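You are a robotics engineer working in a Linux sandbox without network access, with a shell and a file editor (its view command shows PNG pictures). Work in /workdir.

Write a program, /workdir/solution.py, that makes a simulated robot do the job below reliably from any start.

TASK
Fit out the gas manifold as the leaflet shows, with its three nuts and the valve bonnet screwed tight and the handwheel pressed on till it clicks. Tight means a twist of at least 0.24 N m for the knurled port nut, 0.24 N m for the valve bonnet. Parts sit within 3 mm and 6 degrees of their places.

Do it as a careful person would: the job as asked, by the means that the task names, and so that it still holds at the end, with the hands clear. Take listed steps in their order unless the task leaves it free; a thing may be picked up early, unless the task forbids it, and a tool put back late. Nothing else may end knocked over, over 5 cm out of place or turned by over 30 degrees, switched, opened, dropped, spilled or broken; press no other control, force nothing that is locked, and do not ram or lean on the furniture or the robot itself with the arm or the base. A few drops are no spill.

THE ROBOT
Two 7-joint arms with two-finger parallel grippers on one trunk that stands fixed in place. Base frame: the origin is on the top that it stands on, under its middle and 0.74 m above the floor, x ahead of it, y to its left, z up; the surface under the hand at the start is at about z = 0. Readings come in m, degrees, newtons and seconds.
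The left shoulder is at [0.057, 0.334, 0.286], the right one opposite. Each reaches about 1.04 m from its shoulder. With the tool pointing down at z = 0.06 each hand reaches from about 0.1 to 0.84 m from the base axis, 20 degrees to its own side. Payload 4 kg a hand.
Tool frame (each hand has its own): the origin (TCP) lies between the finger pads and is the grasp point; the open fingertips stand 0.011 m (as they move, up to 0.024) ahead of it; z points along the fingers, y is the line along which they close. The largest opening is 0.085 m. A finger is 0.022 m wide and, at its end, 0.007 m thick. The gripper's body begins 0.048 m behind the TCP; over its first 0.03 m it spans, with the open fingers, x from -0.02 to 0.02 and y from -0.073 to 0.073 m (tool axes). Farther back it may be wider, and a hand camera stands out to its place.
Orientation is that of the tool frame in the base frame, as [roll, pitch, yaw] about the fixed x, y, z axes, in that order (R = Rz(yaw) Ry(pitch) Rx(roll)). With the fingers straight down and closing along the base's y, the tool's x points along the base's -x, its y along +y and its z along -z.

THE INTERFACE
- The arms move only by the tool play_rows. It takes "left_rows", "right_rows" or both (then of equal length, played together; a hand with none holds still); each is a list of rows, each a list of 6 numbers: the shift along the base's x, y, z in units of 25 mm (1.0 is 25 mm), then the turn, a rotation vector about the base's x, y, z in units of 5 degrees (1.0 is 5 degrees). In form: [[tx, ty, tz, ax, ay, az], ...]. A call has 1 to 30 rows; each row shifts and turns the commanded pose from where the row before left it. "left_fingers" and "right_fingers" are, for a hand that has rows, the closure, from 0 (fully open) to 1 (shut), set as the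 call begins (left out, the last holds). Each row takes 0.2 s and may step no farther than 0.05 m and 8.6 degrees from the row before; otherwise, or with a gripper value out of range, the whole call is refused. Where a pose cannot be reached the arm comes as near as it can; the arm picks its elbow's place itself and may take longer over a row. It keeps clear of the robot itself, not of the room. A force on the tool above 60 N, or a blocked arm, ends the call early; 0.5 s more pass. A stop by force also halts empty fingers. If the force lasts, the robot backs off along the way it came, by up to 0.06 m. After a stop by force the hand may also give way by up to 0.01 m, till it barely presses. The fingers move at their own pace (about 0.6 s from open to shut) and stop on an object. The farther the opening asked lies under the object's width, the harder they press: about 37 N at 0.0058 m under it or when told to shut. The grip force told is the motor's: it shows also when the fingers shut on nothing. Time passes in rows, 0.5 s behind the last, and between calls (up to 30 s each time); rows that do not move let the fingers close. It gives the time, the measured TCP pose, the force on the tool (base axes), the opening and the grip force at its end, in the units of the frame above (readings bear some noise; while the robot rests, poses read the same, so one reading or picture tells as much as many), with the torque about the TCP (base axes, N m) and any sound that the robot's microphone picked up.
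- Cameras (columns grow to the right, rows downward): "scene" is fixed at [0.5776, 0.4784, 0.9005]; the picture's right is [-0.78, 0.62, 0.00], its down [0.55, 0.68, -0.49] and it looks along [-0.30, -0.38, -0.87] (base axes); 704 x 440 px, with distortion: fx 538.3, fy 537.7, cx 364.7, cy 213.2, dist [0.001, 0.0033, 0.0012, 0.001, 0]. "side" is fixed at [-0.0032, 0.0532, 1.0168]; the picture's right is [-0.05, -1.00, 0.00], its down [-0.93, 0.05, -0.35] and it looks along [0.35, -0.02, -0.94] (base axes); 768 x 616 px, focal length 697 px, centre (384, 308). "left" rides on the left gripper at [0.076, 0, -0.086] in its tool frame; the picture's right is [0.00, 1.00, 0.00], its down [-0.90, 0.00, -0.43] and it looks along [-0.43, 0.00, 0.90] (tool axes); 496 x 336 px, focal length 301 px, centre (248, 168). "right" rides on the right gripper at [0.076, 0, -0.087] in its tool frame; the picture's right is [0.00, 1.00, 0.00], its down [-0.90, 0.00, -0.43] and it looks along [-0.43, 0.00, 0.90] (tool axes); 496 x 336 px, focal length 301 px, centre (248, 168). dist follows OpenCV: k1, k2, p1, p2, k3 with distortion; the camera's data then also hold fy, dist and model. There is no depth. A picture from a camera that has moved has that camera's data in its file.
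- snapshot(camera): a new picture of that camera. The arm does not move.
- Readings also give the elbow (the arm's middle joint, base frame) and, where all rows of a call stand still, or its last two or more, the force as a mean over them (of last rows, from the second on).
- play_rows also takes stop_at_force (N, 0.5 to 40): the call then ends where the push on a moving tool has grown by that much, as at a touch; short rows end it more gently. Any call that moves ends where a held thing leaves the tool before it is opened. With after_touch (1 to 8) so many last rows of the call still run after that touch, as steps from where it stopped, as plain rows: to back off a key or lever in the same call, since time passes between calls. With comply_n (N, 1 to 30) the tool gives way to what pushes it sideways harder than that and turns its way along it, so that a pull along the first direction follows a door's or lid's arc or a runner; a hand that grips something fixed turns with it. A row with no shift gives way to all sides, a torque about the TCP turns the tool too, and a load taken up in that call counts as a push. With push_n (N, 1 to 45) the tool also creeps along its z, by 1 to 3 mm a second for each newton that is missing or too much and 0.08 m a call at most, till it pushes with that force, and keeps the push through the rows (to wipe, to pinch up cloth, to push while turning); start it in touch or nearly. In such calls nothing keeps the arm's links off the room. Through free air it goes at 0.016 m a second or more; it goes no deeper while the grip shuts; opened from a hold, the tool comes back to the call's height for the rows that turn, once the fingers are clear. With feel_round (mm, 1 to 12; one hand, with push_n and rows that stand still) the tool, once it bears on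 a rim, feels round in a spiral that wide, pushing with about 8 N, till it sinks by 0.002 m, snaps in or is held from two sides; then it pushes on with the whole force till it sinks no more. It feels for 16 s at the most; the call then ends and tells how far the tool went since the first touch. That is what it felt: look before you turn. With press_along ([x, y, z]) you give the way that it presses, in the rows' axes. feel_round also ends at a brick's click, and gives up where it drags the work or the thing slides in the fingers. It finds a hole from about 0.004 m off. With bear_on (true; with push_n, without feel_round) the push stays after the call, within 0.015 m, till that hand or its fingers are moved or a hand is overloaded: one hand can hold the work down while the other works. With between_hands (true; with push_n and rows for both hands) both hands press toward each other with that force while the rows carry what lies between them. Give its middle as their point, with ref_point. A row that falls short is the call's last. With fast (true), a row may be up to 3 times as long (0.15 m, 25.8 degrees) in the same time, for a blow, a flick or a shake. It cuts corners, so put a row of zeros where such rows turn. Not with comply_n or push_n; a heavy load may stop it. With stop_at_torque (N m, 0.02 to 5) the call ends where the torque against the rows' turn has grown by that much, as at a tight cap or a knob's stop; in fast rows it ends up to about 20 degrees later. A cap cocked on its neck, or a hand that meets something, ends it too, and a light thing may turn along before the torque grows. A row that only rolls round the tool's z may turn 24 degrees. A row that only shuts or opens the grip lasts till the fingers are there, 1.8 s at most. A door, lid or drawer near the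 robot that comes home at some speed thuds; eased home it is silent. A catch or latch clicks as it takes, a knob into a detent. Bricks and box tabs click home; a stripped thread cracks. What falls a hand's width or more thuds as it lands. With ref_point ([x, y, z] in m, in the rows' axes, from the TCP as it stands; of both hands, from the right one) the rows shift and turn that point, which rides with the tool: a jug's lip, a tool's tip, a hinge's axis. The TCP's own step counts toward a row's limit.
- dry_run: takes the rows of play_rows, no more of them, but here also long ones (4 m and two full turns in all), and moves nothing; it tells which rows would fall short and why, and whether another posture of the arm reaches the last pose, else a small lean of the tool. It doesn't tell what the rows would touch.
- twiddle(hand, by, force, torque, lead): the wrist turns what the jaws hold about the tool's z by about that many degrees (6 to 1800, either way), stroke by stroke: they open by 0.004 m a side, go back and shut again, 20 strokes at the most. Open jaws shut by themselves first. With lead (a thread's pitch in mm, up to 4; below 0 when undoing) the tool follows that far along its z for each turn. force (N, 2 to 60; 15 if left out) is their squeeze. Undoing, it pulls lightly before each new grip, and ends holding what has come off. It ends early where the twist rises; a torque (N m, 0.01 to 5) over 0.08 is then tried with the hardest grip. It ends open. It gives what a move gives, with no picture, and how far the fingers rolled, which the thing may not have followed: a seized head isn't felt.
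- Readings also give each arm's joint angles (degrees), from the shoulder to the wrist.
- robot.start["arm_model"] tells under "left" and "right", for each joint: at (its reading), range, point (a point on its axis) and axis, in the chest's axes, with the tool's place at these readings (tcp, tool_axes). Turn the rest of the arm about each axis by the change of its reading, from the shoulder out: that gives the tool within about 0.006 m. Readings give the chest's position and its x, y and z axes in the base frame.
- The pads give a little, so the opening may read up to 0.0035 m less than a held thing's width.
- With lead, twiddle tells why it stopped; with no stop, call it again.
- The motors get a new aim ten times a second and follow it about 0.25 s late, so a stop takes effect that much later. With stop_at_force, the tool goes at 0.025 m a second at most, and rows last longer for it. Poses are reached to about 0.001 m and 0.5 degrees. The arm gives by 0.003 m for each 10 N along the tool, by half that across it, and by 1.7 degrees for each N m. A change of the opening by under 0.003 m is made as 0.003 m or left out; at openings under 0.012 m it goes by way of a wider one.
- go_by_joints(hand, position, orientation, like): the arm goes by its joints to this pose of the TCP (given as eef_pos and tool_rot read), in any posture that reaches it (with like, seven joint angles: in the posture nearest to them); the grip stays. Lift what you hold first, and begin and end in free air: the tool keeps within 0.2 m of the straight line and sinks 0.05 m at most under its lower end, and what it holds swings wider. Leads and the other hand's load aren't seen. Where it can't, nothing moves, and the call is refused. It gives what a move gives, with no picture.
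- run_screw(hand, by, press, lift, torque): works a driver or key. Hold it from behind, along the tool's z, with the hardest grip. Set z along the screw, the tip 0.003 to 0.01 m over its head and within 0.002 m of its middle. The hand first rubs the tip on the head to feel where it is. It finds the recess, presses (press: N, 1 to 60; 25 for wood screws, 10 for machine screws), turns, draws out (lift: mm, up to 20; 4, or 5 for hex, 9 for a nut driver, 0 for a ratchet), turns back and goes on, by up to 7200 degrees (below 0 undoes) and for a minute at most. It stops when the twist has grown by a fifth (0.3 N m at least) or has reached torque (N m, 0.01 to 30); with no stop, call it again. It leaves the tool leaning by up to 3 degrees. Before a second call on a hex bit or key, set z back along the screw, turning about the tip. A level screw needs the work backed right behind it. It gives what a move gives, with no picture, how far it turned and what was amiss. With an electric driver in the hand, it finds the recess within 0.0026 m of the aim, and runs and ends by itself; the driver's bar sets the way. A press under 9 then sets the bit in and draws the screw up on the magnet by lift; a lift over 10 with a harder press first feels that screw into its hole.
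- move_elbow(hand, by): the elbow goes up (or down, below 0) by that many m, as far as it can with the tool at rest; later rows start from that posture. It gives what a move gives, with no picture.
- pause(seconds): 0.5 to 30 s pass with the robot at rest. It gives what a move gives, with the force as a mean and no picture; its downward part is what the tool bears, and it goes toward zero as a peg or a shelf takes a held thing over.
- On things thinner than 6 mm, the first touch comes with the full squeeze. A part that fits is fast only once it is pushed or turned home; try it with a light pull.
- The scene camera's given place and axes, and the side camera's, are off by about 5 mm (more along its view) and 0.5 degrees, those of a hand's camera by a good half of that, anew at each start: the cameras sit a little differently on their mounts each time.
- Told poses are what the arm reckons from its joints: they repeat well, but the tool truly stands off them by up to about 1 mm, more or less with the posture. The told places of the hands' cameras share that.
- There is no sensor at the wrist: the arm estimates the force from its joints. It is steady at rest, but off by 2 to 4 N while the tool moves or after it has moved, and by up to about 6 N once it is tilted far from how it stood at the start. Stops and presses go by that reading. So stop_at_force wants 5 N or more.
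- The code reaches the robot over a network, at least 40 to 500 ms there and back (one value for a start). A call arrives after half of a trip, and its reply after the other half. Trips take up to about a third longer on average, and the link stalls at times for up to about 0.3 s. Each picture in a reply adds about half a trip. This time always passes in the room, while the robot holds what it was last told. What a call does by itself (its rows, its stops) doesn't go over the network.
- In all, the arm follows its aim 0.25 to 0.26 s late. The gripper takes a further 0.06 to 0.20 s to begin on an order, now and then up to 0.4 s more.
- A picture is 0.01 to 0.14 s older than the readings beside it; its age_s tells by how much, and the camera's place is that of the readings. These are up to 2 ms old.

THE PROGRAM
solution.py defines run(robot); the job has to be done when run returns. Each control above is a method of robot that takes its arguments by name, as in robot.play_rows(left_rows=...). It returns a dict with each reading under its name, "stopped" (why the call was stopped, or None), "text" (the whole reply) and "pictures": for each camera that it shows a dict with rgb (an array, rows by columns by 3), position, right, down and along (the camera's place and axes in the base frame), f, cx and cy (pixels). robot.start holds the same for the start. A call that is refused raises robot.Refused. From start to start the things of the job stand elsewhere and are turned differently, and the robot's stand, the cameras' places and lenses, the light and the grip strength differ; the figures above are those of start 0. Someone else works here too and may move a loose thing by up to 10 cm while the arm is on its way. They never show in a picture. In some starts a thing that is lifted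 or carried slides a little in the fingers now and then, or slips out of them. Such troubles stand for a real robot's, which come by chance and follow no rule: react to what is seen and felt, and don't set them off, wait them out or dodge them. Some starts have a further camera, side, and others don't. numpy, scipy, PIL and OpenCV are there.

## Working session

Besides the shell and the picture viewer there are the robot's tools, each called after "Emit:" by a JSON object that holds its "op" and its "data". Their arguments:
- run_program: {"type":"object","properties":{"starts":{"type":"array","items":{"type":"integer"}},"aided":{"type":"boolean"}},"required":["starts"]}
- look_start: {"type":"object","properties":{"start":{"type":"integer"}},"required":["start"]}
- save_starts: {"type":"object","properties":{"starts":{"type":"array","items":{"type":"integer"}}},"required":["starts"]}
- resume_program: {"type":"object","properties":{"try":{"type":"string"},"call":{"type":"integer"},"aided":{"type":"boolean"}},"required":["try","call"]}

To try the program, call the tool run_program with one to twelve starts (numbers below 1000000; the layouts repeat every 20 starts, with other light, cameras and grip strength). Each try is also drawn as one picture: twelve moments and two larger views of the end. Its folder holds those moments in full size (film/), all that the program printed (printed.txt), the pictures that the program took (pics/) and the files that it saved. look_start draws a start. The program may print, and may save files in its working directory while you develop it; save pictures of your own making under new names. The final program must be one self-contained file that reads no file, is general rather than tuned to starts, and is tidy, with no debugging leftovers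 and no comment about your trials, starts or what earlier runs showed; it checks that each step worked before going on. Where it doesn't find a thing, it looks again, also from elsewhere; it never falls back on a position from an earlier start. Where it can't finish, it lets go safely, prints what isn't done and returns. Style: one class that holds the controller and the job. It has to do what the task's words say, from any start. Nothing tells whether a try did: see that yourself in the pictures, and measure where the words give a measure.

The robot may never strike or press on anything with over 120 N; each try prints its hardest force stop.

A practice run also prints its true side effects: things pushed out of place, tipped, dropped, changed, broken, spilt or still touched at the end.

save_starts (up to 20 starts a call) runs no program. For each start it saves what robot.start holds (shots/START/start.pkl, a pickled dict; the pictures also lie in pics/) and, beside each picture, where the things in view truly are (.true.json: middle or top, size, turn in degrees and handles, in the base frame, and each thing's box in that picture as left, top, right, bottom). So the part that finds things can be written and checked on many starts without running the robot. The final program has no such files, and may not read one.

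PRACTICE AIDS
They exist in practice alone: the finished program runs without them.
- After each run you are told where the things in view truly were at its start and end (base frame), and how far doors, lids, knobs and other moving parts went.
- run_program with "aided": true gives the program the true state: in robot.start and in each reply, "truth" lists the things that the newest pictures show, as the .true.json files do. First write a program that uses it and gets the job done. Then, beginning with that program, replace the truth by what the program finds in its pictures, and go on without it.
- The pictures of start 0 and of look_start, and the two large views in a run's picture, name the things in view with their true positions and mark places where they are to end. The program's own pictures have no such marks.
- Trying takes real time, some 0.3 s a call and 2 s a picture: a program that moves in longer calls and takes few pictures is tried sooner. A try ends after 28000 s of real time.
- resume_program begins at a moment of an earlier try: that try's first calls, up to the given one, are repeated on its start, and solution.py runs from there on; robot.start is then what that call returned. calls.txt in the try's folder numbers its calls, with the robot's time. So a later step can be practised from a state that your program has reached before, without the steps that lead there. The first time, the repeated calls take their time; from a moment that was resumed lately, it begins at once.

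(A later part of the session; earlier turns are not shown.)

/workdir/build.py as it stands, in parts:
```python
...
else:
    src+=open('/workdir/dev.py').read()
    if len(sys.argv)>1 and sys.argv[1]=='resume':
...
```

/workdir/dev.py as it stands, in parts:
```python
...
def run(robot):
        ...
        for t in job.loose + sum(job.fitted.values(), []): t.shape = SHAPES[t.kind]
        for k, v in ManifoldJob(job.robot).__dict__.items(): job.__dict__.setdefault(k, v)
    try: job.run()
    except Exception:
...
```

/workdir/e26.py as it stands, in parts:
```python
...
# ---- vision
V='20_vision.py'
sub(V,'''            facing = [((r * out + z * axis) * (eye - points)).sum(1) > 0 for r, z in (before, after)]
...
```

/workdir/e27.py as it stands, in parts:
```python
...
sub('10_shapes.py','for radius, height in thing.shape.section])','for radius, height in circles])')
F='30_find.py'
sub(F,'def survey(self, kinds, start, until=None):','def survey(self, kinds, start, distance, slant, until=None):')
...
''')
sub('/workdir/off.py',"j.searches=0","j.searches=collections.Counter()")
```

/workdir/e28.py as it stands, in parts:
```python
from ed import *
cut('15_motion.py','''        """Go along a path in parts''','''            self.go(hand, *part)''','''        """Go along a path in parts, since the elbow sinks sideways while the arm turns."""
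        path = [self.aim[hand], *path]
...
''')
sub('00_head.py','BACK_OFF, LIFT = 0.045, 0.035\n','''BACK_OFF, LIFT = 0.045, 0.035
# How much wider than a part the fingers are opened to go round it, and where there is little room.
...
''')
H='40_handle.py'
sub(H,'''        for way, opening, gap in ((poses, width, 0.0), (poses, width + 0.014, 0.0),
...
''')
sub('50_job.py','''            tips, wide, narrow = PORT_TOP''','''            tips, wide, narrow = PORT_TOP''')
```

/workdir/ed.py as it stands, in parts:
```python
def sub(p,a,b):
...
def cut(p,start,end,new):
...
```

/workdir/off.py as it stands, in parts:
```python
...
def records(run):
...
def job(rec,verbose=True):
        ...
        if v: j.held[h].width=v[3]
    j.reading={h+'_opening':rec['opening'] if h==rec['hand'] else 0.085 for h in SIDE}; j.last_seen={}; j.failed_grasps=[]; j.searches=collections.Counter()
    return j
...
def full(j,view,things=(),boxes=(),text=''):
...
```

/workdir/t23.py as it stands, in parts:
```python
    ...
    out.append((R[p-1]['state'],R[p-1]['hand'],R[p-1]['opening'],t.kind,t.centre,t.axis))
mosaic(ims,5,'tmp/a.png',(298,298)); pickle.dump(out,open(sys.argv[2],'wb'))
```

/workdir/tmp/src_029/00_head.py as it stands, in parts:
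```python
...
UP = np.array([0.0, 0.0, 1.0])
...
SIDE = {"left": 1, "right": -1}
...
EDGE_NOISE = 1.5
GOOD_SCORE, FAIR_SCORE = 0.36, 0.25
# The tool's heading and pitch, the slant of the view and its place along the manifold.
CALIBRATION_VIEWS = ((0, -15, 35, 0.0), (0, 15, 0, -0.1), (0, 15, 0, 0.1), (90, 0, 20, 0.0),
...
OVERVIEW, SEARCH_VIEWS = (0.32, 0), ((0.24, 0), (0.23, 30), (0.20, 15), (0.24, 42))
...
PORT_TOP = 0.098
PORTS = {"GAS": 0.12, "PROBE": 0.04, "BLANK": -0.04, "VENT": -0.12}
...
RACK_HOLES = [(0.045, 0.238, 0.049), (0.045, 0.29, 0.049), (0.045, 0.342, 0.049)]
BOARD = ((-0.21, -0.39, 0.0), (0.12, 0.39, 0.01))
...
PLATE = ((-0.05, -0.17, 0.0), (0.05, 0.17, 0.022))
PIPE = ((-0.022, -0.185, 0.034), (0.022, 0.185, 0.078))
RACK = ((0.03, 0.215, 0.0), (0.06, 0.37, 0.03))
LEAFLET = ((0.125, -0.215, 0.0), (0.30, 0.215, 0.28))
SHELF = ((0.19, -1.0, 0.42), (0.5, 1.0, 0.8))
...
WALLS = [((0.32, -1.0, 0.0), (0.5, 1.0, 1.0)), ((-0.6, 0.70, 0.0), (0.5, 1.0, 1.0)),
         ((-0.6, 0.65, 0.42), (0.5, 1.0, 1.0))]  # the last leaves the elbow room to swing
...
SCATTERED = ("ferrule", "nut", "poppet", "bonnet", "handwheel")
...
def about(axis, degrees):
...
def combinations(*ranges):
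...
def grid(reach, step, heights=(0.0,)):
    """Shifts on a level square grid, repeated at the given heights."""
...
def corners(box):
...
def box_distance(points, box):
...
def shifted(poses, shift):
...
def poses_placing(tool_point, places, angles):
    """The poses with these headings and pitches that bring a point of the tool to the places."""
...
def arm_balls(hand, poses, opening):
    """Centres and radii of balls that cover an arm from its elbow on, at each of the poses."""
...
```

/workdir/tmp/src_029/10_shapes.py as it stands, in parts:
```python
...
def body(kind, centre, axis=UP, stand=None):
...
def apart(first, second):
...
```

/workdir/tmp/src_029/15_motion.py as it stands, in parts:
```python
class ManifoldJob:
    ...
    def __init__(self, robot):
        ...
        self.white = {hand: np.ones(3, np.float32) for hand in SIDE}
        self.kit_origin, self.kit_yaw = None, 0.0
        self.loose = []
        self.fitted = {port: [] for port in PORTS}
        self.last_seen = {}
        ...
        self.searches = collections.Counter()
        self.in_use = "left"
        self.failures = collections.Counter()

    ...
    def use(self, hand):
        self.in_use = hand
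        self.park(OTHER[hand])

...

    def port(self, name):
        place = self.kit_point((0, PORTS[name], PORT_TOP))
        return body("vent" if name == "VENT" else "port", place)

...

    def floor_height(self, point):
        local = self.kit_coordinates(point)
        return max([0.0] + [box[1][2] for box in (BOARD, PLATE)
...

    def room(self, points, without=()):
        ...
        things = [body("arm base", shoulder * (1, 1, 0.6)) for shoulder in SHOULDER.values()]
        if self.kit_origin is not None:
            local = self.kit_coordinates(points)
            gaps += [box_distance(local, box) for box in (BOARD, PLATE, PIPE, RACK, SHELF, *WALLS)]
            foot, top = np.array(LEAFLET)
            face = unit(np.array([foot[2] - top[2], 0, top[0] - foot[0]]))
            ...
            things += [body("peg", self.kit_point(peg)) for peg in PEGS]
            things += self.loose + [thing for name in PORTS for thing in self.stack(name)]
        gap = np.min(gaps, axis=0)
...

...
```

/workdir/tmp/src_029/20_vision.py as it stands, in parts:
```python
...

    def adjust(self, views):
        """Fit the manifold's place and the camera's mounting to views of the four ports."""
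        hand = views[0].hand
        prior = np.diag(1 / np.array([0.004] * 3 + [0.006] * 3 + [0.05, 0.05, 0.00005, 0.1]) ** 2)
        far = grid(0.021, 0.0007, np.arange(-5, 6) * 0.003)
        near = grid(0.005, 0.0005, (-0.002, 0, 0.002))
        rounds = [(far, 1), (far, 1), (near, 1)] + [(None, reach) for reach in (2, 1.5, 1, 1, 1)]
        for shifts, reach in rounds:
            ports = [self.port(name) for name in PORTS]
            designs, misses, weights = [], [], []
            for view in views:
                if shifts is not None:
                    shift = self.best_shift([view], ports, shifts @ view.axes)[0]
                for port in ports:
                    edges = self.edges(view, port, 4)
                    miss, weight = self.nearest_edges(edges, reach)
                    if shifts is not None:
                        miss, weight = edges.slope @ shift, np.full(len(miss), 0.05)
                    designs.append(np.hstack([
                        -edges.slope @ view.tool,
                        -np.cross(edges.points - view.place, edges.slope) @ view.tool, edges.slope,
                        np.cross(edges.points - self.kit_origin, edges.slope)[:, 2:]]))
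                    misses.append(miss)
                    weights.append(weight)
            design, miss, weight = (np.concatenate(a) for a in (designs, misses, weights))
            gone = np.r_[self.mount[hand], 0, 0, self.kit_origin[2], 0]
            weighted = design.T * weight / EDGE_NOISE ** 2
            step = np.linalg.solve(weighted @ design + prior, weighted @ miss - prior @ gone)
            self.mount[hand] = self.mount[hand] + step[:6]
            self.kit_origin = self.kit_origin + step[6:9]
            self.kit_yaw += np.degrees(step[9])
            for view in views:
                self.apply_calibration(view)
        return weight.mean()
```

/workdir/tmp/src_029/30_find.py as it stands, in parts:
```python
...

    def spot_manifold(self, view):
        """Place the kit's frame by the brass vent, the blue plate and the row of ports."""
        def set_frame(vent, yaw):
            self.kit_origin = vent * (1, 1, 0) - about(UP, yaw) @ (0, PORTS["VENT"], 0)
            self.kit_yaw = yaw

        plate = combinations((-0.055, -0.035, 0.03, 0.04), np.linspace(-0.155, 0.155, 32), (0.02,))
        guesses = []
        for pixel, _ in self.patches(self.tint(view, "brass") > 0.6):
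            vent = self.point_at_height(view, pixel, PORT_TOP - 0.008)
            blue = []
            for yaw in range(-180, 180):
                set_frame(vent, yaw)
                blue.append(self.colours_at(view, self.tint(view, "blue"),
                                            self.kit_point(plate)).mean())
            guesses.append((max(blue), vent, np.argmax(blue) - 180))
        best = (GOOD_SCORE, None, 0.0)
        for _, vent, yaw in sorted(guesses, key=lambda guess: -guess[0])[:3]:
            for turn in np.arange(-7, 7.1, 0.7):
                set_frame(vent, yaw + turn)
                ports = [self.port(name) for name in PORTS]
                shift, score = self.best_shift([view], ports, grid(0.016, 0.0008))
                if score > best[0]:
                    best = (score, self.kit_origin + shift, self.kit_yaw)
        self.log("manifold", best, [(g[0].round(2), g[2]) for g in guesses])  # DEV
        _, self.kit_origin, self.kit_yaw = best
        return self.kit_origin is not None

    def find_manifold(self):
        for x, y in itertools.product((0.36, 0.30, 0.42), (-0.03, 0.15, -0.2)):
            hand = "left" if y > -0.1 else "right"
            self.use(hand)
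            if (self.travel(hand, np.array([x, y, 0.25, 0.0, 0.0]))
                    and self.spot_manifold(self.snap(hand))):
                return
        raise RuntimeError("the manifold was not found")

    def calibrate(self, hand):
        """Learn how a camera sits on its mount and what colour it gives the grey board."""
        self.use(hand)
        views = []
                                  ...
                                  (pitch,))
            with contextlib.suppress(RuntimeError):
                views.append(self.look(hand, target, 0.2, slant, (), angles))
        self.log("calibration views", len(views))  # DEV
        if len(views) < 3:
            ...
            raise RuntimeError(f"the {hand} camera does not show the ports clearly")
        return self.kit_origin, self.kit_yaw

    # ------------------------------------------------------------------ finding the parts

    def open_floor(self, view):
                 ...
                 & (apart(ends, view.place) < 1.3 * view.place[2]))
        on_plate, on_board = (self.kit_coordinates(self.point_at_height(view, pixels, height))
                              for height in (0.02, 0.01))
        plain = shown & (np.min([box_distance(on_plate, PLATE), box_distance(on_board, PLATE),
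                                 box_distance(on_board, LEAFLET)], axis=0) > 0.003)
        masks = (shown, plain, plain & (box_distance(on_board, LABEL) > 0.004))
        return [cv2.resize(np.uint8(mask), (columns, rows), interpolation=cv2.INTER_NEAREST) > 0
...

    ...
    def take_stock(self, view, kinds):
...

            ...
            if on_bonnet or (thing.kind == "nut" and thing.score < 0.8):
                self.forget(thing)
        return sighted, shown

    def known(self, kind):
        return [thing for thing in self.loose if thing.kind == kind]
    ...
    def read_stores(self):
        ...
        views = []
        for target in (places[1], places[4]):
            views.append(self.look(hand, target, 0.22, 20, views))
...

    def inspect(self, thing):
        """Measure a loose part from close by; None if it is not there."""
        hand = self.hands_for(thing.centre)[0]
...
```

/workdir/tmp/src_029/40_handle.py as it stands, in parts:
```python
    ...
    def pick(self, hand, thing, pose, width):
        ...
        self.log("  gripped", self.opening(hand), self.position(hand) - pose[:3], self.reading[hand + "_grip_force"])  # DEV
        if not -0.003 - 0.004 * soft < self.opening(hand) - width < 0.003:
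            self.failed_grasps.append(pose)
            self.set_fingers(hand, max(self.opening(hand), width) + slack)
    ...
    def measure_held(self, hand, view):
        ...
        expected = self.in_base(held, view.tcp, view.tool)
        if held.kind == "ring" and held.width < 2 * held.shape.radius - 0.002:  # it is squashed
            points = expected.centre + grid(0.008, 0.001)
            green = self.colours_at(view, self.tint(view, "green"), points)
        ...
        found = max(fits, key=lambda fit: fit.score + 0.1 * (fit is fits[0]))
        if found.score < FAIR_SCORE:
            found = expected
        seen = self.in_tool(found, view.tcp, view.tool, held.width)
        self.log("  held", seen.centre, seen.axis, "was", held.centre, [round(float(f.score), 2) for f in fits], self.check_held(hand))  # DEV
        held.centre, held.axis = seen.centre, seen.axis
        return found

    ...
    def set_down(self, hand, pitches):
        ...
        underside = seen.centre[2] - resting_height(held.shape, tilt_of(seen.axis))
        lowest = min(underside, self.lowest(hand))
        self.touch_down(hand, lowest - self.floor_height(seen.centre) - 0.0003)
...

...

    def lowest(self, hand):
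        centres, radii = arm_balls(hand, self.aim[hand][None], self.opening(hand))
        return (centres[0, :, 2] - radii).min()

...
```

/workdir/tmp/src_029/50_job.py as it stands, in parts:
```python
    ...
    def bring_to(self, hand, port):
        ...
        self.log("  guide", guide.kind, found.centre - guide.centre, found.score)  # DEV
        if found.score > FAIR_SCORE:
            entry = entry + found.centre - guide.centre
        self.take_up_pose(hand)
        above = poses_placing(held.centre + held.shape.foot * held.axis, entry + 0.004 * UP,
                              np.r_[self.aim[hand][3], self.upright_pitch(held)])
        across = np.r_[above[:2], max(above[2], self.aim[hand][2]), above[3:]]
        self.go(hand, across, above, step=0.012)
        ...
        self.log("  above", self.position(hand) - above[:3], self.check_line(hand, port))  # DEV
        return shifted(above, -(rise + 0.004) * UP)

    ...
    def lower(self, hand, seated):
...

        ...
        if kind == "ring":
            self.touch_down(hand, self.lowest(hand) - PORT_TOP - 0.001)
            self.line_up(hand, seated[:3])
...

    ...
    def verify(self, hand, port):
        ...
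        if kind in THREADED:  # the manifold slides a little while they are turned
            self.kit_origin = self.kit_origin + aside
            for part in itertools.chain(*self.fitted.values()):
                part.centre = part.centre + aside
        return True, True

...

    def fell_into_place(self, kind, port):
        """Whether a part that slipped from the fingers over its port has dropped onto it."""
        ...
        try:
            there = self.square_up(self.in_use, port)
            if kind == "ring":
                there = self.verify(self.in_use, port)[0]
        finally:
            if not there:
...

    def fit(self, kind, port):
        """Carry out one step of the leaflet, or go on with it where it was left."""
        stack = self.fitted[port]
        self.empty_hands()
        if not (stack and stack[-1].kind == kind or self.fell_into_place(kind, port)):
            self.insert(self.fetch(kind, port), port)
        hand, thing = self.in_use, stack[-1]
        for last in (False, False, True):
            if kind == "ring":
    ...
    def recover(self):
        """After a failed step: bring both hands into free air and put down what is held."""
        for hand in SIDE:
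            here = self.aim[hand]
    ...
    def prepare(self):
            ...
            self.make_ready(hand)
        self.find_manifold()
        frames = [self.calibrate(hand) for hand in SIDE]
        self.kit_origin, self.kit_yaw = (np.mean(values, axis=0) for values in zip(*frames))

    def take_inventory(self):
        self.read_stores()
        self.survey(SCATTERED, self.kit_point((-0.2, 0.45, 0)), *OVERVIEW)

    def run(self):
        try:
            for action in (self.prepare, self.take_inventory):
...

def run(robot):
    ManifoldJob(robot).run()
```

```bash
cd /workdir; cat > e29.py <<'EOF'
from ed import *
# --- state
sub('15_motion.py','''        self.kit_origin, self.kit_yaw = None, 0.0
        self.loose = []
''','''        self.calibrated = set()
        self.kit_origin, self.kit_yaw = None, 0.0
        self.bench_frame = None  # the kit's origin and yaw when it was first found
        self.loose = []
        self.full_holes = list(RACK_HOLES)
''')
sub('15_motion.py','''        self.in_use = "left"
''','')
sub('15_motion.py','''        self.in_use = hand
''','')
sub('15_motion.py','''    def port(self, name):
''','''    def bench_coordinates(self, points):
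        origin, yaw = self.bench_frame
        return (points - origin) @ about(UP, yaw)

    def place_kit(self, origin, yaw):
        """Take the kit to lie here, with all that has been fitted to it."""
        self.kit_origin, self.kit_yaw = origin, yaw
        for name, parts in self.fitted.items():
            for part in parts:
                part.centre = np.r_[self.port(name).centre[:2], part.centre[2]]

    def port(self, name):
''')
sub('15_motion.py','''    def floor_height(self, point):
''','''    def landmarks(self):
        """The widest thing of each stack, which is what shows from above."""
        return [max(self.stack(name), key=lambda thing: thing.shape.radius) for name in PORTS]

    def floor_height(self, point):
''')
sub('15_motion.py','''        if self.kit_origin is not None:
            local = self.kit_coordinates(points)
            gaps += [box_distance(local, box) for box in (BOARD, PLATE, PIPE, RACK, SHELF, *WALLS)]
            foot, top''','''        if self.bench_frame is not None:
            local = self.kit_coordinates(points)
            gaps += [box_distance(local, box) for box in (BOARD, PLATE, PIPE, RACK)]
            local = self.bench_coordinates(points)
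            gaps += [box_distance(local, box) for box in (SHELF, *WALLS)]
            foot, top''')
sub('15_motion.py','''            things += self.loose + [thing''','''            things += [body("blanking rod", place) for place in map(self.kit_point, self.full_holes)
                       if all(apart(place, other.centre) > 0.008 for other in without)]
            things += self.loose + [thing''')
# --- adjust
cut('20_vision.py','    def adjust(self, views):',None,'''    def adjust(self, views):
        """Fit the manifold's place to views of it, and the camera's mounting if that is unknown."""
        hand = views[0].hand
        prior = np.diag(1 / np.array([0.004] * 3 + [0.006] * 3 + [0.05, 0.05, 0.00005, 0.1]) ** 2)
        free = slice(6 if hand in self.calibrated else 0, None)
        far = grid(0.021, 0.0007, np.arange(-5, 6) * 0.003)
        near = grid(0.005, 0.0005, (-0.002, 0, 0.002))
        rounds = [(far, 1), (far, 1), (near, 1)] + [(None, reach) for reach in (2, 1.5, 1, 1, 1)]
        for shifts, reach in rounds:
            marks = self.landmarks()
            designs, misses, weights = [], [], []
            for view in views:
                if shifts is not None:
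                    shift = self.best_shift([view], marks, shifts @ view.axes)[0]
                for mark in marks:
                    edges = self.edges(view, mark, 4)
                    miss, weight = self.nearest_edges(edges, reach)
                    if shifts is not None:
                        miss, weight = edges.slope @ shift, np.full(len(miss), 0.05)
                    designs.append(np.hstack([
                        -edges.slope @ view.tool,
                        -np.cross(edges.points - view.place, edges.slope) @ view.tool, edges.slope,
                        np.cross(edges.points - self.kit_origin, edges.slope)[:, 2:]]))
                    misses.append(miss)
                    weights.append(weight)
            design, miss, weight = (np.concatenate(a) for a in (designs, misses, weights))
            gone, step = np.r_[self.mount[hand], 0, 0, self.kit_origin[2], 0], np.zeros(10)
            weighted = design.T * weight / EDGE_NOISE ** 2
            step[free] = np.linalg.solve((weighted @ design + prior)[free, free],
                                         (weighted @ miss - prior @ gone)[free])
            self.mount[hand] = self.mount[hand] + step[:6]
            self.place_kit(self.kit_origin + step[6:9], self.kit_yaw + np.degrees(step[9]))
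            for view in views:
                self.apply_calibration(view)
        return weight.mean()

''')
# --- finding the manifold
cut('30_find.py','    def spot_manifold(self, view):','    def calibrate(self, hand):','''    def spot_manifold(self, view):
        """Place the kit by the brass vent, the blue plate and the row of ports; False if unseen."""
        def origin_for(vent, yaw):
            return vent * (1, 1, 0) - about(UP, yaw) @ (0, PORTS["VENT"], 0)

        plate = combinations((-0.055, -0.035, 0.03, 0.04), np.linspace(-0.155, 0.155, 32), (0.02,))
        guesses = []
        for pixel, _ in self.patches(self.tint(view, "brass") > 0.6):
            vent = self.point_at_height(view, pixel, PORT_TOP - 0.008)
            blue = [self.colours_at(view, self.tint(view, "blue"),
                                    origin_for(vent, yaw) + plate @ about(UP, yaw).T).mean()
                    for yaw in range(-180, 180)]
            guesses.append((max(blue), vent, np.argmax(blue) - 180))
        best = (GOOD_SCORE, self.kit_origin, self.kit_yaw)
        for _, vent, rough in sorted(guesses, key=lambda guess: -guess[0])[:3]:
            for yaw in rough + np.arange(-7, 7.1, 0.7):
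                self.place_kit(origin_for(vent, yaw), yaw)
                shift, score = self.best_shift([view], self.landmarks(), grid(0.016, 0.0008))
                if score > best[0]:
                    best = (score, self.kit_origin + shift, yaw)
        self.log("manifold", best, [(g[0].round(2), g[2]) for g in guesses])  # DEV
        self.place_kit(*best[1:])
        return best[0] > GOOD_SCORE

    def find_manifold(self, near):
        for ahead, aside in itertools.product((0.0, -0.06, 0.06), (0.0, 0.18, -0.17)):
            pose = np.array([near[0] + ahead, near[1] + aside, 0.25, 0.0, 0.0])
            hand = "left" if pose[1] > -0.1 else "right"
            self.use(hand)
            if self.travel(hand, pose) and self.spot_manifold(self.snap(hand)):
                return
        raise RuntimeError("the manifold was not found")

    def check_kit(self):
        """See whether the kit still lies where it did; if not, measure it and the parts anew."""
        hand = self.hands_for(self.kit_origin)[0]
        self.use(hand)
        view = self.look(hand, self.kit_point((0, 0, PORT_TOP)), 0.25)
        shift, score = self.best_shift([view], self.landmarks(), grid(0.008, 0.0005))
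        self.log("kit check", shift, score)  # DEV
        if score < GOOD_SCORE or np.linalg.norm(shift) > 0.0025:
            self.find_manifold(self.kit_origin - (0.03, 0, 0))
            self.calibrate(self.hands_for(self.kit_origin)[0])
            self.loose = []
            self.take_inventory()

''')
sub('30_find.py','''        """Learn how a camera sits on its mount and what colour it gives the grey board."""
''','''        """Measure the manifold's place with a camera.

        This also tells how the camera sits on its mount and what colour it gives the grey board.
        """
''')
sub('30_find.py','''        return self.kit_origin, self.kit_yaw

''','''        self.calibrated.add(hand)
        return self.kit_origin, self.kit_yaw

''')
sub('30_find.py','''        on_plate, on_board = (self.kit_coordinates(self.point_at_height(view, pixels, height))
                              for height in (0.02, 0.01))
        plain = shown & (np.min([box_distance(on_plate, PLATE), box_distance(on_board, PLATE),
                                 box_distance(on_board, LEAFLET)], axis=0) > 0.003)
''','''        high, low = (self.point_at_height(view, pixels, height) for height in (0.02, 0.01))
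        on_plate, on_board = self.kit_coordinates(high), self.kit_coordinates(low)
        plain = shown & (np.min([box_distance(on_plate, PLATE), box_distance(on_board, PLATE),
                                 box_distance(self.bench_coordinates(low), LEAFLET)], 0) > 0.003)
''')
sub('30_find.py','for target in (places[1], places[4]):','for target in places[[1, 3, 5]]:')
sub('30_find.py','''    def inspect(self, thing):
''','''    def take_inventory(self):
        self.read_stores()
        self.survey(SCATTERED, self.kit_point((-0.2, 0.45, 0)), *OVERVIEW)

    def inspect(self, thing):
''')
# --- handling
sub('40_handle.py','''        if not -0.003 - 0.004 * soft < self.opening(hand) - width < 0.003:
''','''        if not max(width - 0.003 - 0.004 * soft, 0.001) < self.opening(hand) < width + 0.003:
''')
sub('40_handle.py','''        self.forget(thing)
        self.go(hand, *self.way_out''','''        self.forget(thing)
        self.full_holes = [hole for hole in self.full_holes
                           if apart(self.kit_point(hole), thing.centre) > 0.008]
        self.go(hand, *self.way_out''')
sub('40_handle.py','''        if held.kind == "ring" and held.width < 2 * held.shape.radius - 0.002:  # it is squashed
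''','''        if held.width < 0.005:  # a ring that is held by its faces is hidden between the pads
            return expected
        if held.kind == "ring" and held.width < 2 * held.shape.radius - 0.002:  # it is squashed
''')
sub('40_handle.py','lowest = min(underside, self.lowest(hand))','lowest = min(underside, self.lowest(hand, self.aim[hand]))')
sub('40_handle.py','''    def lowest(self, hand):
        centres, radii = arm_balls(hand, self.aim[hand][None], self.opening(hand))
''','''    def lowest(self, hand, pose):
        """The height of the fingers' lowest corner at a pose."""
        centres, radii = arm_balls(hand, pose[None], self.opening(hand))
''')
# --- job
sub('50_job.py','''        above = poses_placing(held.centre + held.shape.foot * held.axis, entry + 0.004 * UP,
                              np.r_[self.aim[hand][3], self.upright_pitch(held)])
''','''        entering = poses_placing(held.centre + held.shape.foot * held.axis, entry,
                                 np.r_[self.aim[hand][3], self.upright_pitch(held)])
        above = shifted(entering, max(0.004, PORT_TOP + 0.002 - self.lowest(hand, entering)) * UP)
''')
sub('50_job.py','return shifted(above, -(rise + 0.004) * UP)','return shifted(entering, -rise * UP)')
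sub('50_job.py','''        if found.score > FAIR_SCORE:
            entry = entry + found.centre - guide.centre
''','''        if found.score < FAIR_SCORE:
            guide.checked = False
            raise RuntimeError(f"the {guide.kind} does not show at the {port} port")
        entry = entry + found.centre - guide.centre
''')
sub('50_job.py','self.touch_down(hand, self.lowest(hand) - PORT_TOP - 0.001)','self.touch_down(hand, self.lowest(hand, self.aim[hand]) - PORT_TOP - 0.001)')
sub('50_job.py','''            self.kit_origin = self.kit_origin + aside
            for part in itertools.chain(*self.fitted.values()):
                part.centre = part.centre + aside
''','''            self.place_kit(self.kit_origin + aside, self.kit_yaw)
''')
sub('50_job.py','def fell_into_place(self, kind, port):','def fell_into_place(self, hand, kind, port):')
sub('50_job.py','''            there = self.square_up(self.in_use, port)
            if kind == "ring":
                there = self.verify(self.in_use, port)[0]
''','''            self.use(hand)
            there = self.square_up(hand, port)
            if kind == "ring":
                there = self.verify(hand, port)[0]
''')
sub('50_job.py','''        stack = self.fitted[port]
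        self.empty_hands()
        if not (stack and stack[-1].kind == kind or self.fell_into_place(kind, port)):
            self.insert(self.fetch(kind, port), port)
        hand, thing = self.in_use, stack[-1]
''','''        stack, hand = self.fitted[port], self.hands_for(self.port(port).centre)[0]
        self.empty_hands()
        if not (stack and stack[-1].kind == kind or self.fell_into_place(hand, kind, port)):
            hand = self.fetch(kind, port)
            self.insert(hand, port)
        self.use(hand)
        thing = stack[-1]
''')
sub('50_job.py','''        """After a failed step: bring both hands into free air and put down what is held."""
''','''        """After a failed step: rise into free air, look at the kit and put down what is held."""
''')
sub('50_job.py','''        with contextlib.suppress(RuntimeError):
            self.empty_hands()
''','''        if len(self.calibrated) == len(SIDE):
            with contextlib.suppress(RuntimeError):
                self.check_kit()
        with contextlib.suppress(RuntimeError):
            self.empty_hands()
''')
cut('50_job.py','''        self.find_manifold()
''','''    def run(self):''','''        self.calibrated.clear()
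        self.find_manifold(FIRST_LOOK)
        self.bench_frame = self.kit_origin, self.kit_yaw
        frames = [self.calibrate(hand) for hand in SIDE]
        self.bench_frame = tuple(np.mean(values, axis=0) for values in zip(*frames))
        self.place_kit(*self.bench_frame)

''')
sub('00_head.py','''# The tool's heading and pitch, the slant''','''FIRST_LOOK = (0.36, -0.03)
# The tool's heading and pitch, the slant''')
sub('/workdir/dev.py','''        for k, v in ManifoldJob(job.robot).__dict__.items(): job.__dict__.setdefault(k, v)
''','''        old = 'bench_frame' not in state
        for k, v in ManifoldJob(job.robot).__dict__.items(): job.__dict__.setdefault(k, v)
        if old: job.bench_frame = (job.kit_origin, job.kit_yaw); job.calibrated = set(SIDE)
        _first = job.take_inventory
        def _once(): del job.take_inventory
        job.take_inventory = _once
''')
sub('/workdir/dev.py','''def run(robot):
''','''_use = ManifoldJob.use
def _using(self, hand): self.in_use = hand; _use(self, hand)
ManifoldJob.use = _using
def run(robot):
''')
sub('/workdir/off.py',"j.last_seen={};","j.bench_frame=None if j.kit_origin is None else (j.kit_origin,j.kit_yaw); j.full_holes=[]; j.calibrated=set(); j.last_seen={};")
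EOF
python e29.py && python build.py && grep -n "guide = \|guide.checked" src/50_job.py; tail -c 300 src/20_vision.py; head -3 src/30_find.py
```

```text
2032 lines
6:        guide = max(stack, key=lambda thing: thing.centre[2] + thing.shape.top)
22:            guide.checked = False
   (weighted @ miss - prior @ gone)[free])
            self.mount[hand] = self.mount[hand] + step[:6]
            self.place_kit(self.kit_origin + step[6:9], self.kit_yaw + np.degrees(step[9]))
            for view in views:
                self.apply_calibration(view)
        return weight.mean()

    # ------------------------------------------------------------------ finding the manifold

    def look(self, hand, target, distance, slant=0.0, earlier=(), angles=None):
```

```bash
cd /workdir; python - <<'EOF'
from ed import *
sub('30_find.py','''            self.calibrate(self.hands_for(self.kit_origin)[0])
            self.loose = []
''','''            self.loose = []
            self.calibrate(self.hands_for(self.kit_origin)[0])
''')
EOF
python build.py resume 029_start56 306 && cat >> solution.py <<'EOF'
_verify = ManifoldJob.verify
def _v(self, hand, port):
    r = _verify(self, hand, port)
    if port in ('BLANK', 'VENT'):
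        self.check_kit()
        if self.fitted[port][-1].kind in ('ferrule', 'blanking rod', 'nut', 'bonnet'):
            old = self.kit_origin, self.kit_yaw
            self.find_manifold(self.kit_origin - (0.03, 0, 0)); self.calibrate('left'); self.log('REFOUND', self.kit_origin - old[0], self.kit_yaw - old[1])
            self.use(hand)
    return r
ManifoldJob.verify = _v
EOF
```

```text
2033 lines
```

Emit:
{"op": "resume_program", "data": {"try": "029_start56", "call": 306}}

```text
start 56: the program ran to its end; ended at 2461 s after 947 calls; force stops 0; side effects: none; picture: runs/030_start56/film.png
truly, at the start (base frame, m): seal ring middle [0.31, 0.32, 0.021], turned -90.0 degrees; brass ferrule middle [0.158, 0.173, 0.017], turned 29.0 degrees; copper inlet pipe middle [0.41, 0.218, 0.049], turned -90.0 degrees; seal ring middle [0.31, 0.265, 0.021], turned -90.0 degrees; brass ferrule middle [0.165, 0.045, 0.017], turned -60.0 degrees; ceramic probe tube middle [0.41, 0.322, 0.049], turned -90.0 degrees; seal ring middle [0.31, 0.21, 0.021], turned -90.0 degrees; brass ferrule middle [0.213, -0.048, 0.017], turned 124.0 degrees; blanking rod middle [0.41, 0.27, 0.049], turned -90.0 degrees; valve poppet middle [0.398, -0.308, 0.024], turned 171.0 degrees; knurled port nut middle [0.18, -0.127, 0.022], turned 175.0 degrees; knurled port nut middle [0.252, -0.344, 0.022], turned -51.0 degrees; knurled port nut middle [0.17, -0.312, 0.022], turned 58.0 degrees; valve bonnet middle [0.47, -0.277, 0.031], turned -180.0 degrees; valve handwheel middle [0.461, -0.397, 0.019], turned -102.0 degrees; wool carton middle [0.634, -0.12, 0.495], turned -93.0 degrees
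truly, at the end (base frame, m): seal ring middle [0.336, 0.032, 0.094], turned -127.0 degrees; brass ferrule middle [0.341, -0.048, 0.103], turned 58.0 degrees; copper inlet pipe middle [0.332, 0.112, 0.111], turned -117.0 degrees; seal ring middle [0.341, -0.048, 0.094], turned -66.0 degrees; brass ferrule middle [0.332, 0.112, 0.103], turned -24.0 degrees; ceramic probe tube middle [0.336, 0.032, 0.111], turned -158.0 degrees; seal ring middle [0.332, 0.112, 0.094], turned -102.0 degrees; brass ferrule middle [0.336, 0.032, 0.103], turned 102.0 degrees; blanking rod middle [0.341, -0.048, 0.111], turned -131.0 degrees; valve poppet middle [0.346, -0.128, 0.095], turned -166.0 degrees; knurled port nut middle [0.341, -0.048, 0.102], turned 130.0 degrees; knurled port nut middle [0.332, 0.112, 0.102], turned 31.0 degrees; knurled port nut middle [0.336, 0.032, 0.102], turned 11.0 degrees; valve bonnet middle [0.346, -0.128, 0.11], turned 179.0 degrees; valve handwheel middle [0.346, -0.128, 0.128], turned -64.0 degrees; gel carton middle [0.639, -0.36, 0.508], turned -88.0 degrees
The manifold is fitted out.
```

```bash
cd /workdir; grep -E "TROUBLE|LOST|kit check|REFOUND|calibrated|s manifold|gripped 0.01[0-5]" runs/030_start56/log.txt | sed 's/array//g; s/\([ [(-]\)0\./\1./g' | cut -c1-170; tail -1 runs/030_start56/log.txt
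```

```text
331 p6 637s  gripped .0144 [ .0004 -.0001 .0008] .7
333 p7 639s LOST ring [.2244 .3524 .0719] .014
333 p7 639s TROUBLE the ring is not in the fingers
338 p8 652s kit check [-.0025 .008 . ] .2376
343 p9 663s manifold (.8730, ([ .3388, -.0071, . ]), 3.8000) [(.26, 21), (.43, 176), (.59, 1)]
359 p15 695s calibrated right [-2.0645 -2.1873 2.9114] [-.3937 -.0461 -.1956] [ .339 -.0081 -.0001] 3.7512 .7056 [150.9453 147.9531 145.2344]
459 p46 890s  gripped .0151 [-.0002 -.0003 .0003] .5
486 p52 937s  gripped .0148 [ .0004 -.0006 .0002] .9
521 p57 1002s kit check [.0005 . . ] .7816
626 p79 1209s kit check [.001 .001 . ] .7388
631 p80 1221s manifold (.7498, ([ .339 , -.0081, . ]), 3.2000) [(.27, 16), (.39, 178), (.62, 3), (.46, -173), (.51, -1), (.6, -175)]
644 p86 1243s calibrated left [ .5568 -1.0482 -4.3759] [ .0269 -.2794 .0413] [ .3384 -.0071 -. ] 3.6749 .5703 [147.9395 165.0923 173.9648]
644 p86 1243s REFOUND [-.0006 .0011 .0001] -.0763
654 p88 1263s  gripped .0115 [-.0002 .0004 -.0003] 18.9
680 p93 1308s  gripped .0121 [.0002 .0003 . ] 15.7
705 p98 1355s  gripped .0121 [ . .0002 -.0005] 19.5
727 p102 1417s kit check [.0015 . . ] .6848
733 p103 1430s manifold (.6614, ([ .3384, -.0071, . ]), 3.9000) [(.27, 16), (.49, 2), (.44, -174), (.48, -1), (.61, -178)]
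745 p109 1452s calibrated left [ .5568 -1.0482 -4.3759] [ .0269 -.2794 .0413] [ .3383 -.0067 -. ] 3.8325 .5091 [144.0005 160.7734 169.5942]
745 p109 1452s REFOUND [-.0001 .0004 . ] .1575
764 p113 1493s LOST nut [ .1609 -.1247 .0725] .0292
764 p113 1493s TROUBLE the nut is not in the fingers
766 p114 1496s kit check [ . -.001 . ] .6981
1072 p147 2107s kit check [.0005 . . ] .7421
1078 p148 2120s manifold (.6893, ([ .3385, -.0072, . ]), 3.2000) [(.25, 19), (.48, -180), (.48, -1)]
1091 p154 2143s calibrated left [ .5568 -1.0482 -4.3759] [ .0269 -.2794 .0413] [ .3386 -.0071 -.0001] 3.4868 .5598 [150.6816 168.7695 177.7812]
1091 p154 2143s REFOUND [-.0002 .0009 -.0001] -.3456
1107 p158 2174s  gripped .014 [-.0002 -.0001 -.0002] 19.6
1122 p162 2199s kit check [ .0005 -.0005 . ] .6728
1195 p170 2345s kit check [ . -.0005 . ] .7156
1202 p171 2360s manifold (.6088, ([ .3378, -.0077, . ]), 3.4000) [(.48, -180), (.56, 2)]
1214 p177 2380s calibrated left [ .5568 -1.0482 -4.3759] [ .0269 -.2794 .0413] [ .3379 -.0072 -. ] 3.3161 .5548 [145.3438 162.2598 171.082 ]
1214 p177 2380s REFOUND [-.0004 .0007 . ] -.1707
1251 p185 2454s kit check [ .0005 -.001 . ] .7254
1253 p185 2460s END cpu 125.5242
```

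```bash
cd /workdir; cat x4.py; cat t25.py
```

```text
# fault injection: the fingers drop what they carry
_plain_command = ManifoldJob.command
_DROPS = {}
def _dropping(self, control, **k):
    if not _DROPS:
        _DROPS['rng'] = np.random.default_rng(int(abs(sum(self.robot.start['left_joint angles'])) * 1000 + self.robot.start['pictures']['left']['rgb'].sum() % 1000))
        kinds = ['ring', 'ferrule', 'copper pipe', 'ceramic tube', 'blanking rod', 'nut', 'poppet', 'bonnet', 'handwheel']
        _DROPS['todo'] = list(_DROPS['rng'].choice(kinds, 4, replace=False)); self.log('WILL DROP', _DROPS['todo'])
    for hand in SIDE:
        held, rows = self.held[hand], k.get(hand + '_rows')
        if control == 'play_rows' and held is not None and rows and held.kind in _DROPS['todo'] and len(k) == 1 and np.abs(rows).max() > 0.2:
            if _DROPS['rng'].random() < 0.4:
                _DROPS['todo'].remove(held.kind); n = _DROPS['rng'].integers(1, len(rows) + 1)
                _plain_command(self, control, **{hand + '_rows': rows[:n]})
                for w in (0.008, -0.006):
                    r = _plain_command(self, control, **{hand + '_rows': [STILL] * 3, hand + '_fingers': float(1 - (held.width + w) / FULL_OPENING)})
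                self.log('INJECT drop', held.kind, self.position(hand))
                self.reading = dict(r, stopped='the held thing left the tool'); return self.reading
    return _plain_command(self, control, **k)
ManifoldJob.command = _dropping
from t24 import *
for i in map(int,sys.argv[1:]):
    j,t=case(i); t0=time.time()
    j.forget(*(o for o in j.loose if o is not t and (body_distance(o.centre,t)<0.7*o.shape.radius or (j.kit_coordinates(o.centre)[0]>0.115 and abs(j.kit_coordinates(o.centre)[1])<0.2))))
    port={'ring':'GAS',**{v:k for k,v in TUBES.items()}}.get(t.kind,'VENT')
    g=j.fitting_grasp(t,port,20); pl=None if g else j.turning_plan(t); g2=None if g else j.fitting_grasp(t,port,55)
    print(i,t.kind,j.kit_coordinates(t.centre).round(3),'|',g and g[1].round(3),pl and (pl.pose.round(3),round(pl.width,3),pl.pitch),g2 and g2[1].round(3),f'{time.time()-t0:.0f}s',flush=True)
```

```bash
cd /workdir; cat > t28.py <<'EOF'
import glob,re
for f in sorted(glob.glob('runs/*/log.txt')):
    txt=open(f).read()
    if 'INJECT' in txt or ' TRY ' in txt: continue
    g=None; n=0; left=False
    for l in txt.split('\n'):
        m=re.search(r' (\d+)s\s+gripped ([\d.]+) \[(.*?)\] ([\d.]+)',l)
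        if m: g=(int(m[1]),float(m[2]),float(m[4])); n+=1; left=False
        if 'held thing left' in l: left=True
        m=re.search(r' (\d+)s LOST (.*?) \[(.*?)\]',l)
        if m and g and g[2]>12: print(f[5:-8],'pick',n,m[2],'after',int(m[1])-g[0],'s',m[3],g[1:],left)
EOF
python t28.py | cut -c1-150
```

```text
026_start44 pick 2 ring after 5 s 0.3265 0.0327 0.1387 (0.0194, 20.2) True
026_start44 pick 6 ferrule after 3 s 0.3338 0.1081 0.1426 (0.0194, 20.1) True
026_start47 pick 5 ferrule after 4 s 0.3598 0.1 0.1703 (0.0195, 26.3) True
026_start47 pick 15 bonnet after 4 s  0.4883 -0.4286 0.0685 (0.0359, 29.8) True
026_start48 pick 2 ring after 4 s 0.3212 0.1687 0.1356 (0.0196, 35.7) True
026_start48 pick 12 copper pipe after 3 s 0.3792 0.1569 0.2104 (0.012, 15.9) True
026_start48 pick 13 copper pipe after 2 s 0.3689 0.2418 0.0791 (0.0115, 21.7) True
029_start56 pick 2 ring after 6 s 0.3253 0.0303 0.1388 (0.0196, 19.8) True
029_start56 pick 5 ring after 2 s 0.3114 0.051 0.0859 (0.002, 28.8) False
029_start57 pick 3 ring after 5 s 0.3203 0.1409 0.1356 (0.0197, 33.4) True
029_start59 pick 18 nut after 3 s  0.2808 -0.1333 0.1351 (0.036, 36.3) True
030_start56 pick 10 nut after 1 s  0.1609 -0.1247 0.0725 (0.036, 19.4) True
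```

```bash
cd /workdir; cat > t29.py <<'EOF'
from off import *
R=records('029_start56'); ims=[]
def circle(y,r): 
    a=np.linspace(0,2*np.pi,60); return np.c_[r*np.cos(a),0*a+y,0.056+r*np.sin(a)]
def edges_of(b):
    c=corners(b); return np.concatenate([np.linspace(p,q,25) for p in c for q in c if (p!=q).sum()==1])
for p in (54,55,58,60):
    rec=R[p-1]; j=job(rec,False); v=view(j,rec)
    k=2; im=cv2.resize(np.clip(v.raw,0,255).astype(np.uint8),None,fx=k,fy=k,interpolation=cv2.INTER_CUBIC)
    P=[circle(y,0.022) for y in (0.15,0.185,-0.15,-0.185,0.0)]+[edges_of(((-0.022,s*0.08-0.008,0.022),(0.022,s*0.08+0.008,0.045))) for s in (1,-1)]
    for q in P:
        for x,y in ((j.project(v,j.kit_point(q))+0.5)*k).astype(int):
            if 0<=x<im.shape[1]-1 and 0<=y<im.shape[0]-1: im[y:y+2,x:x+2]=(255,0,255)
    ims.append(im[:470])
Image.fromarray(np.vstack([np.hstack(ims[:2]),np.hstack(ims[2:])])).save('tmp/a.png')
EOF
python t29.py
```

```text
Traceback (most recent call last):
  File "/workdir/t29.py", line 15, in <module>
    Image.fromarray(np.vstack([np.hstack(ims[:2]),np.hstack(ims[2:])])).save('tmp/a.png')
    ^^^^^
NameError: name 'Image' is not defined
```

View /workdir/tmp/a.png

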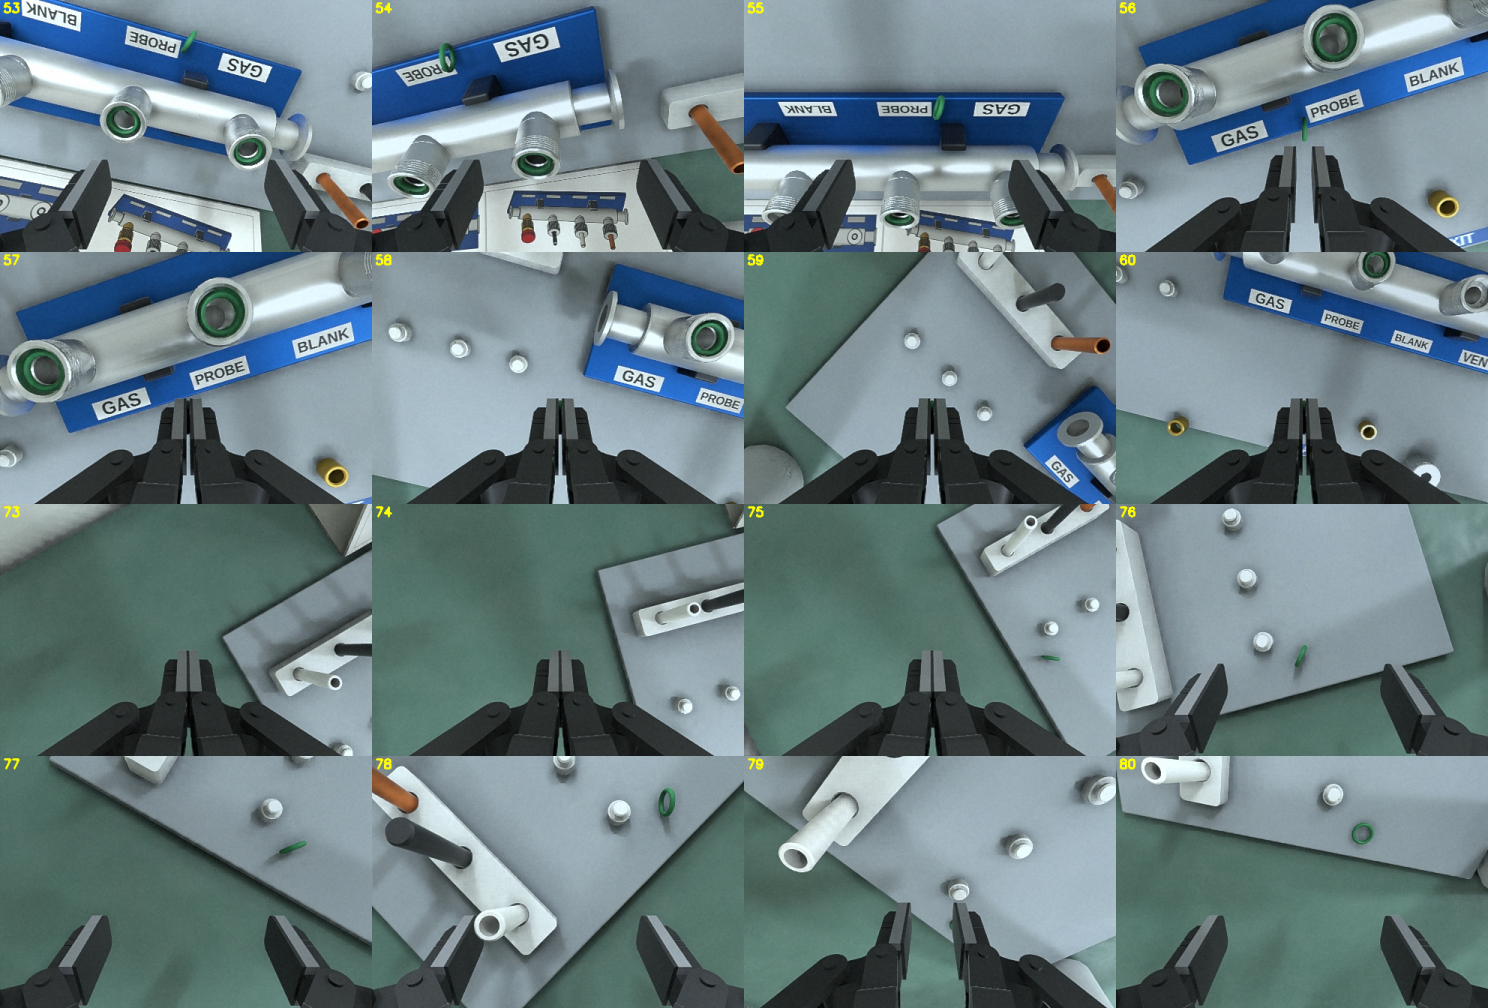

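```bash
cd /workdir; sed -i '1a from PIL import Image' t29.py; python t29.py && echo ok
```

```text
ok
```

View /workdir/tmp/a.png

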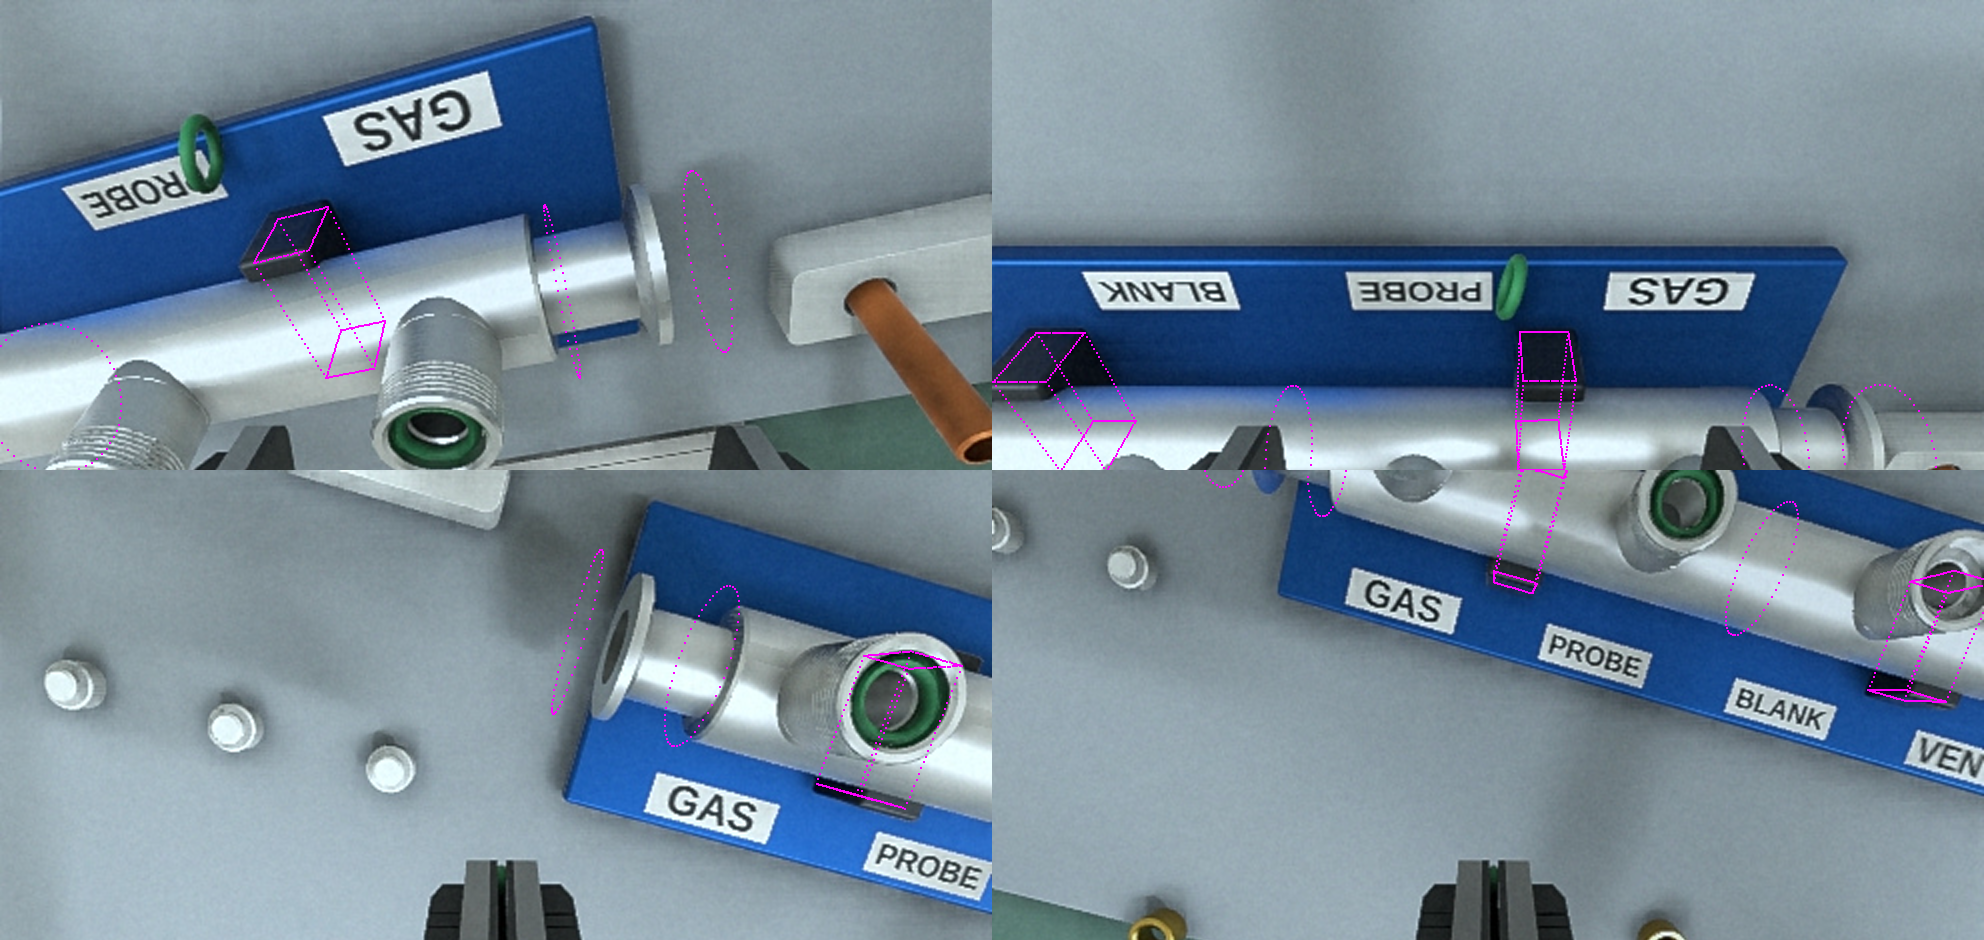

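```bash
cd /workdir; sed -i 's/0.056+r/0.054+r/; s/circle(y,0.022) for y in (0.15,0.185,-0.15,-0.185,0.0)/circle(y,0.0205) for y in (0.145,0.177,-0.145,-0.177,0.0)/; s/((-0.022,s\*0.08-0.008,0.022),(0.022,s\*0.08+0.008,0.045))/((-0.024,s*0.08-0.0105,0.022),(0.024,s*0.08+0.0105,0.051))/' t29.py; python t29.py && echo ok
```

```text
ok
```

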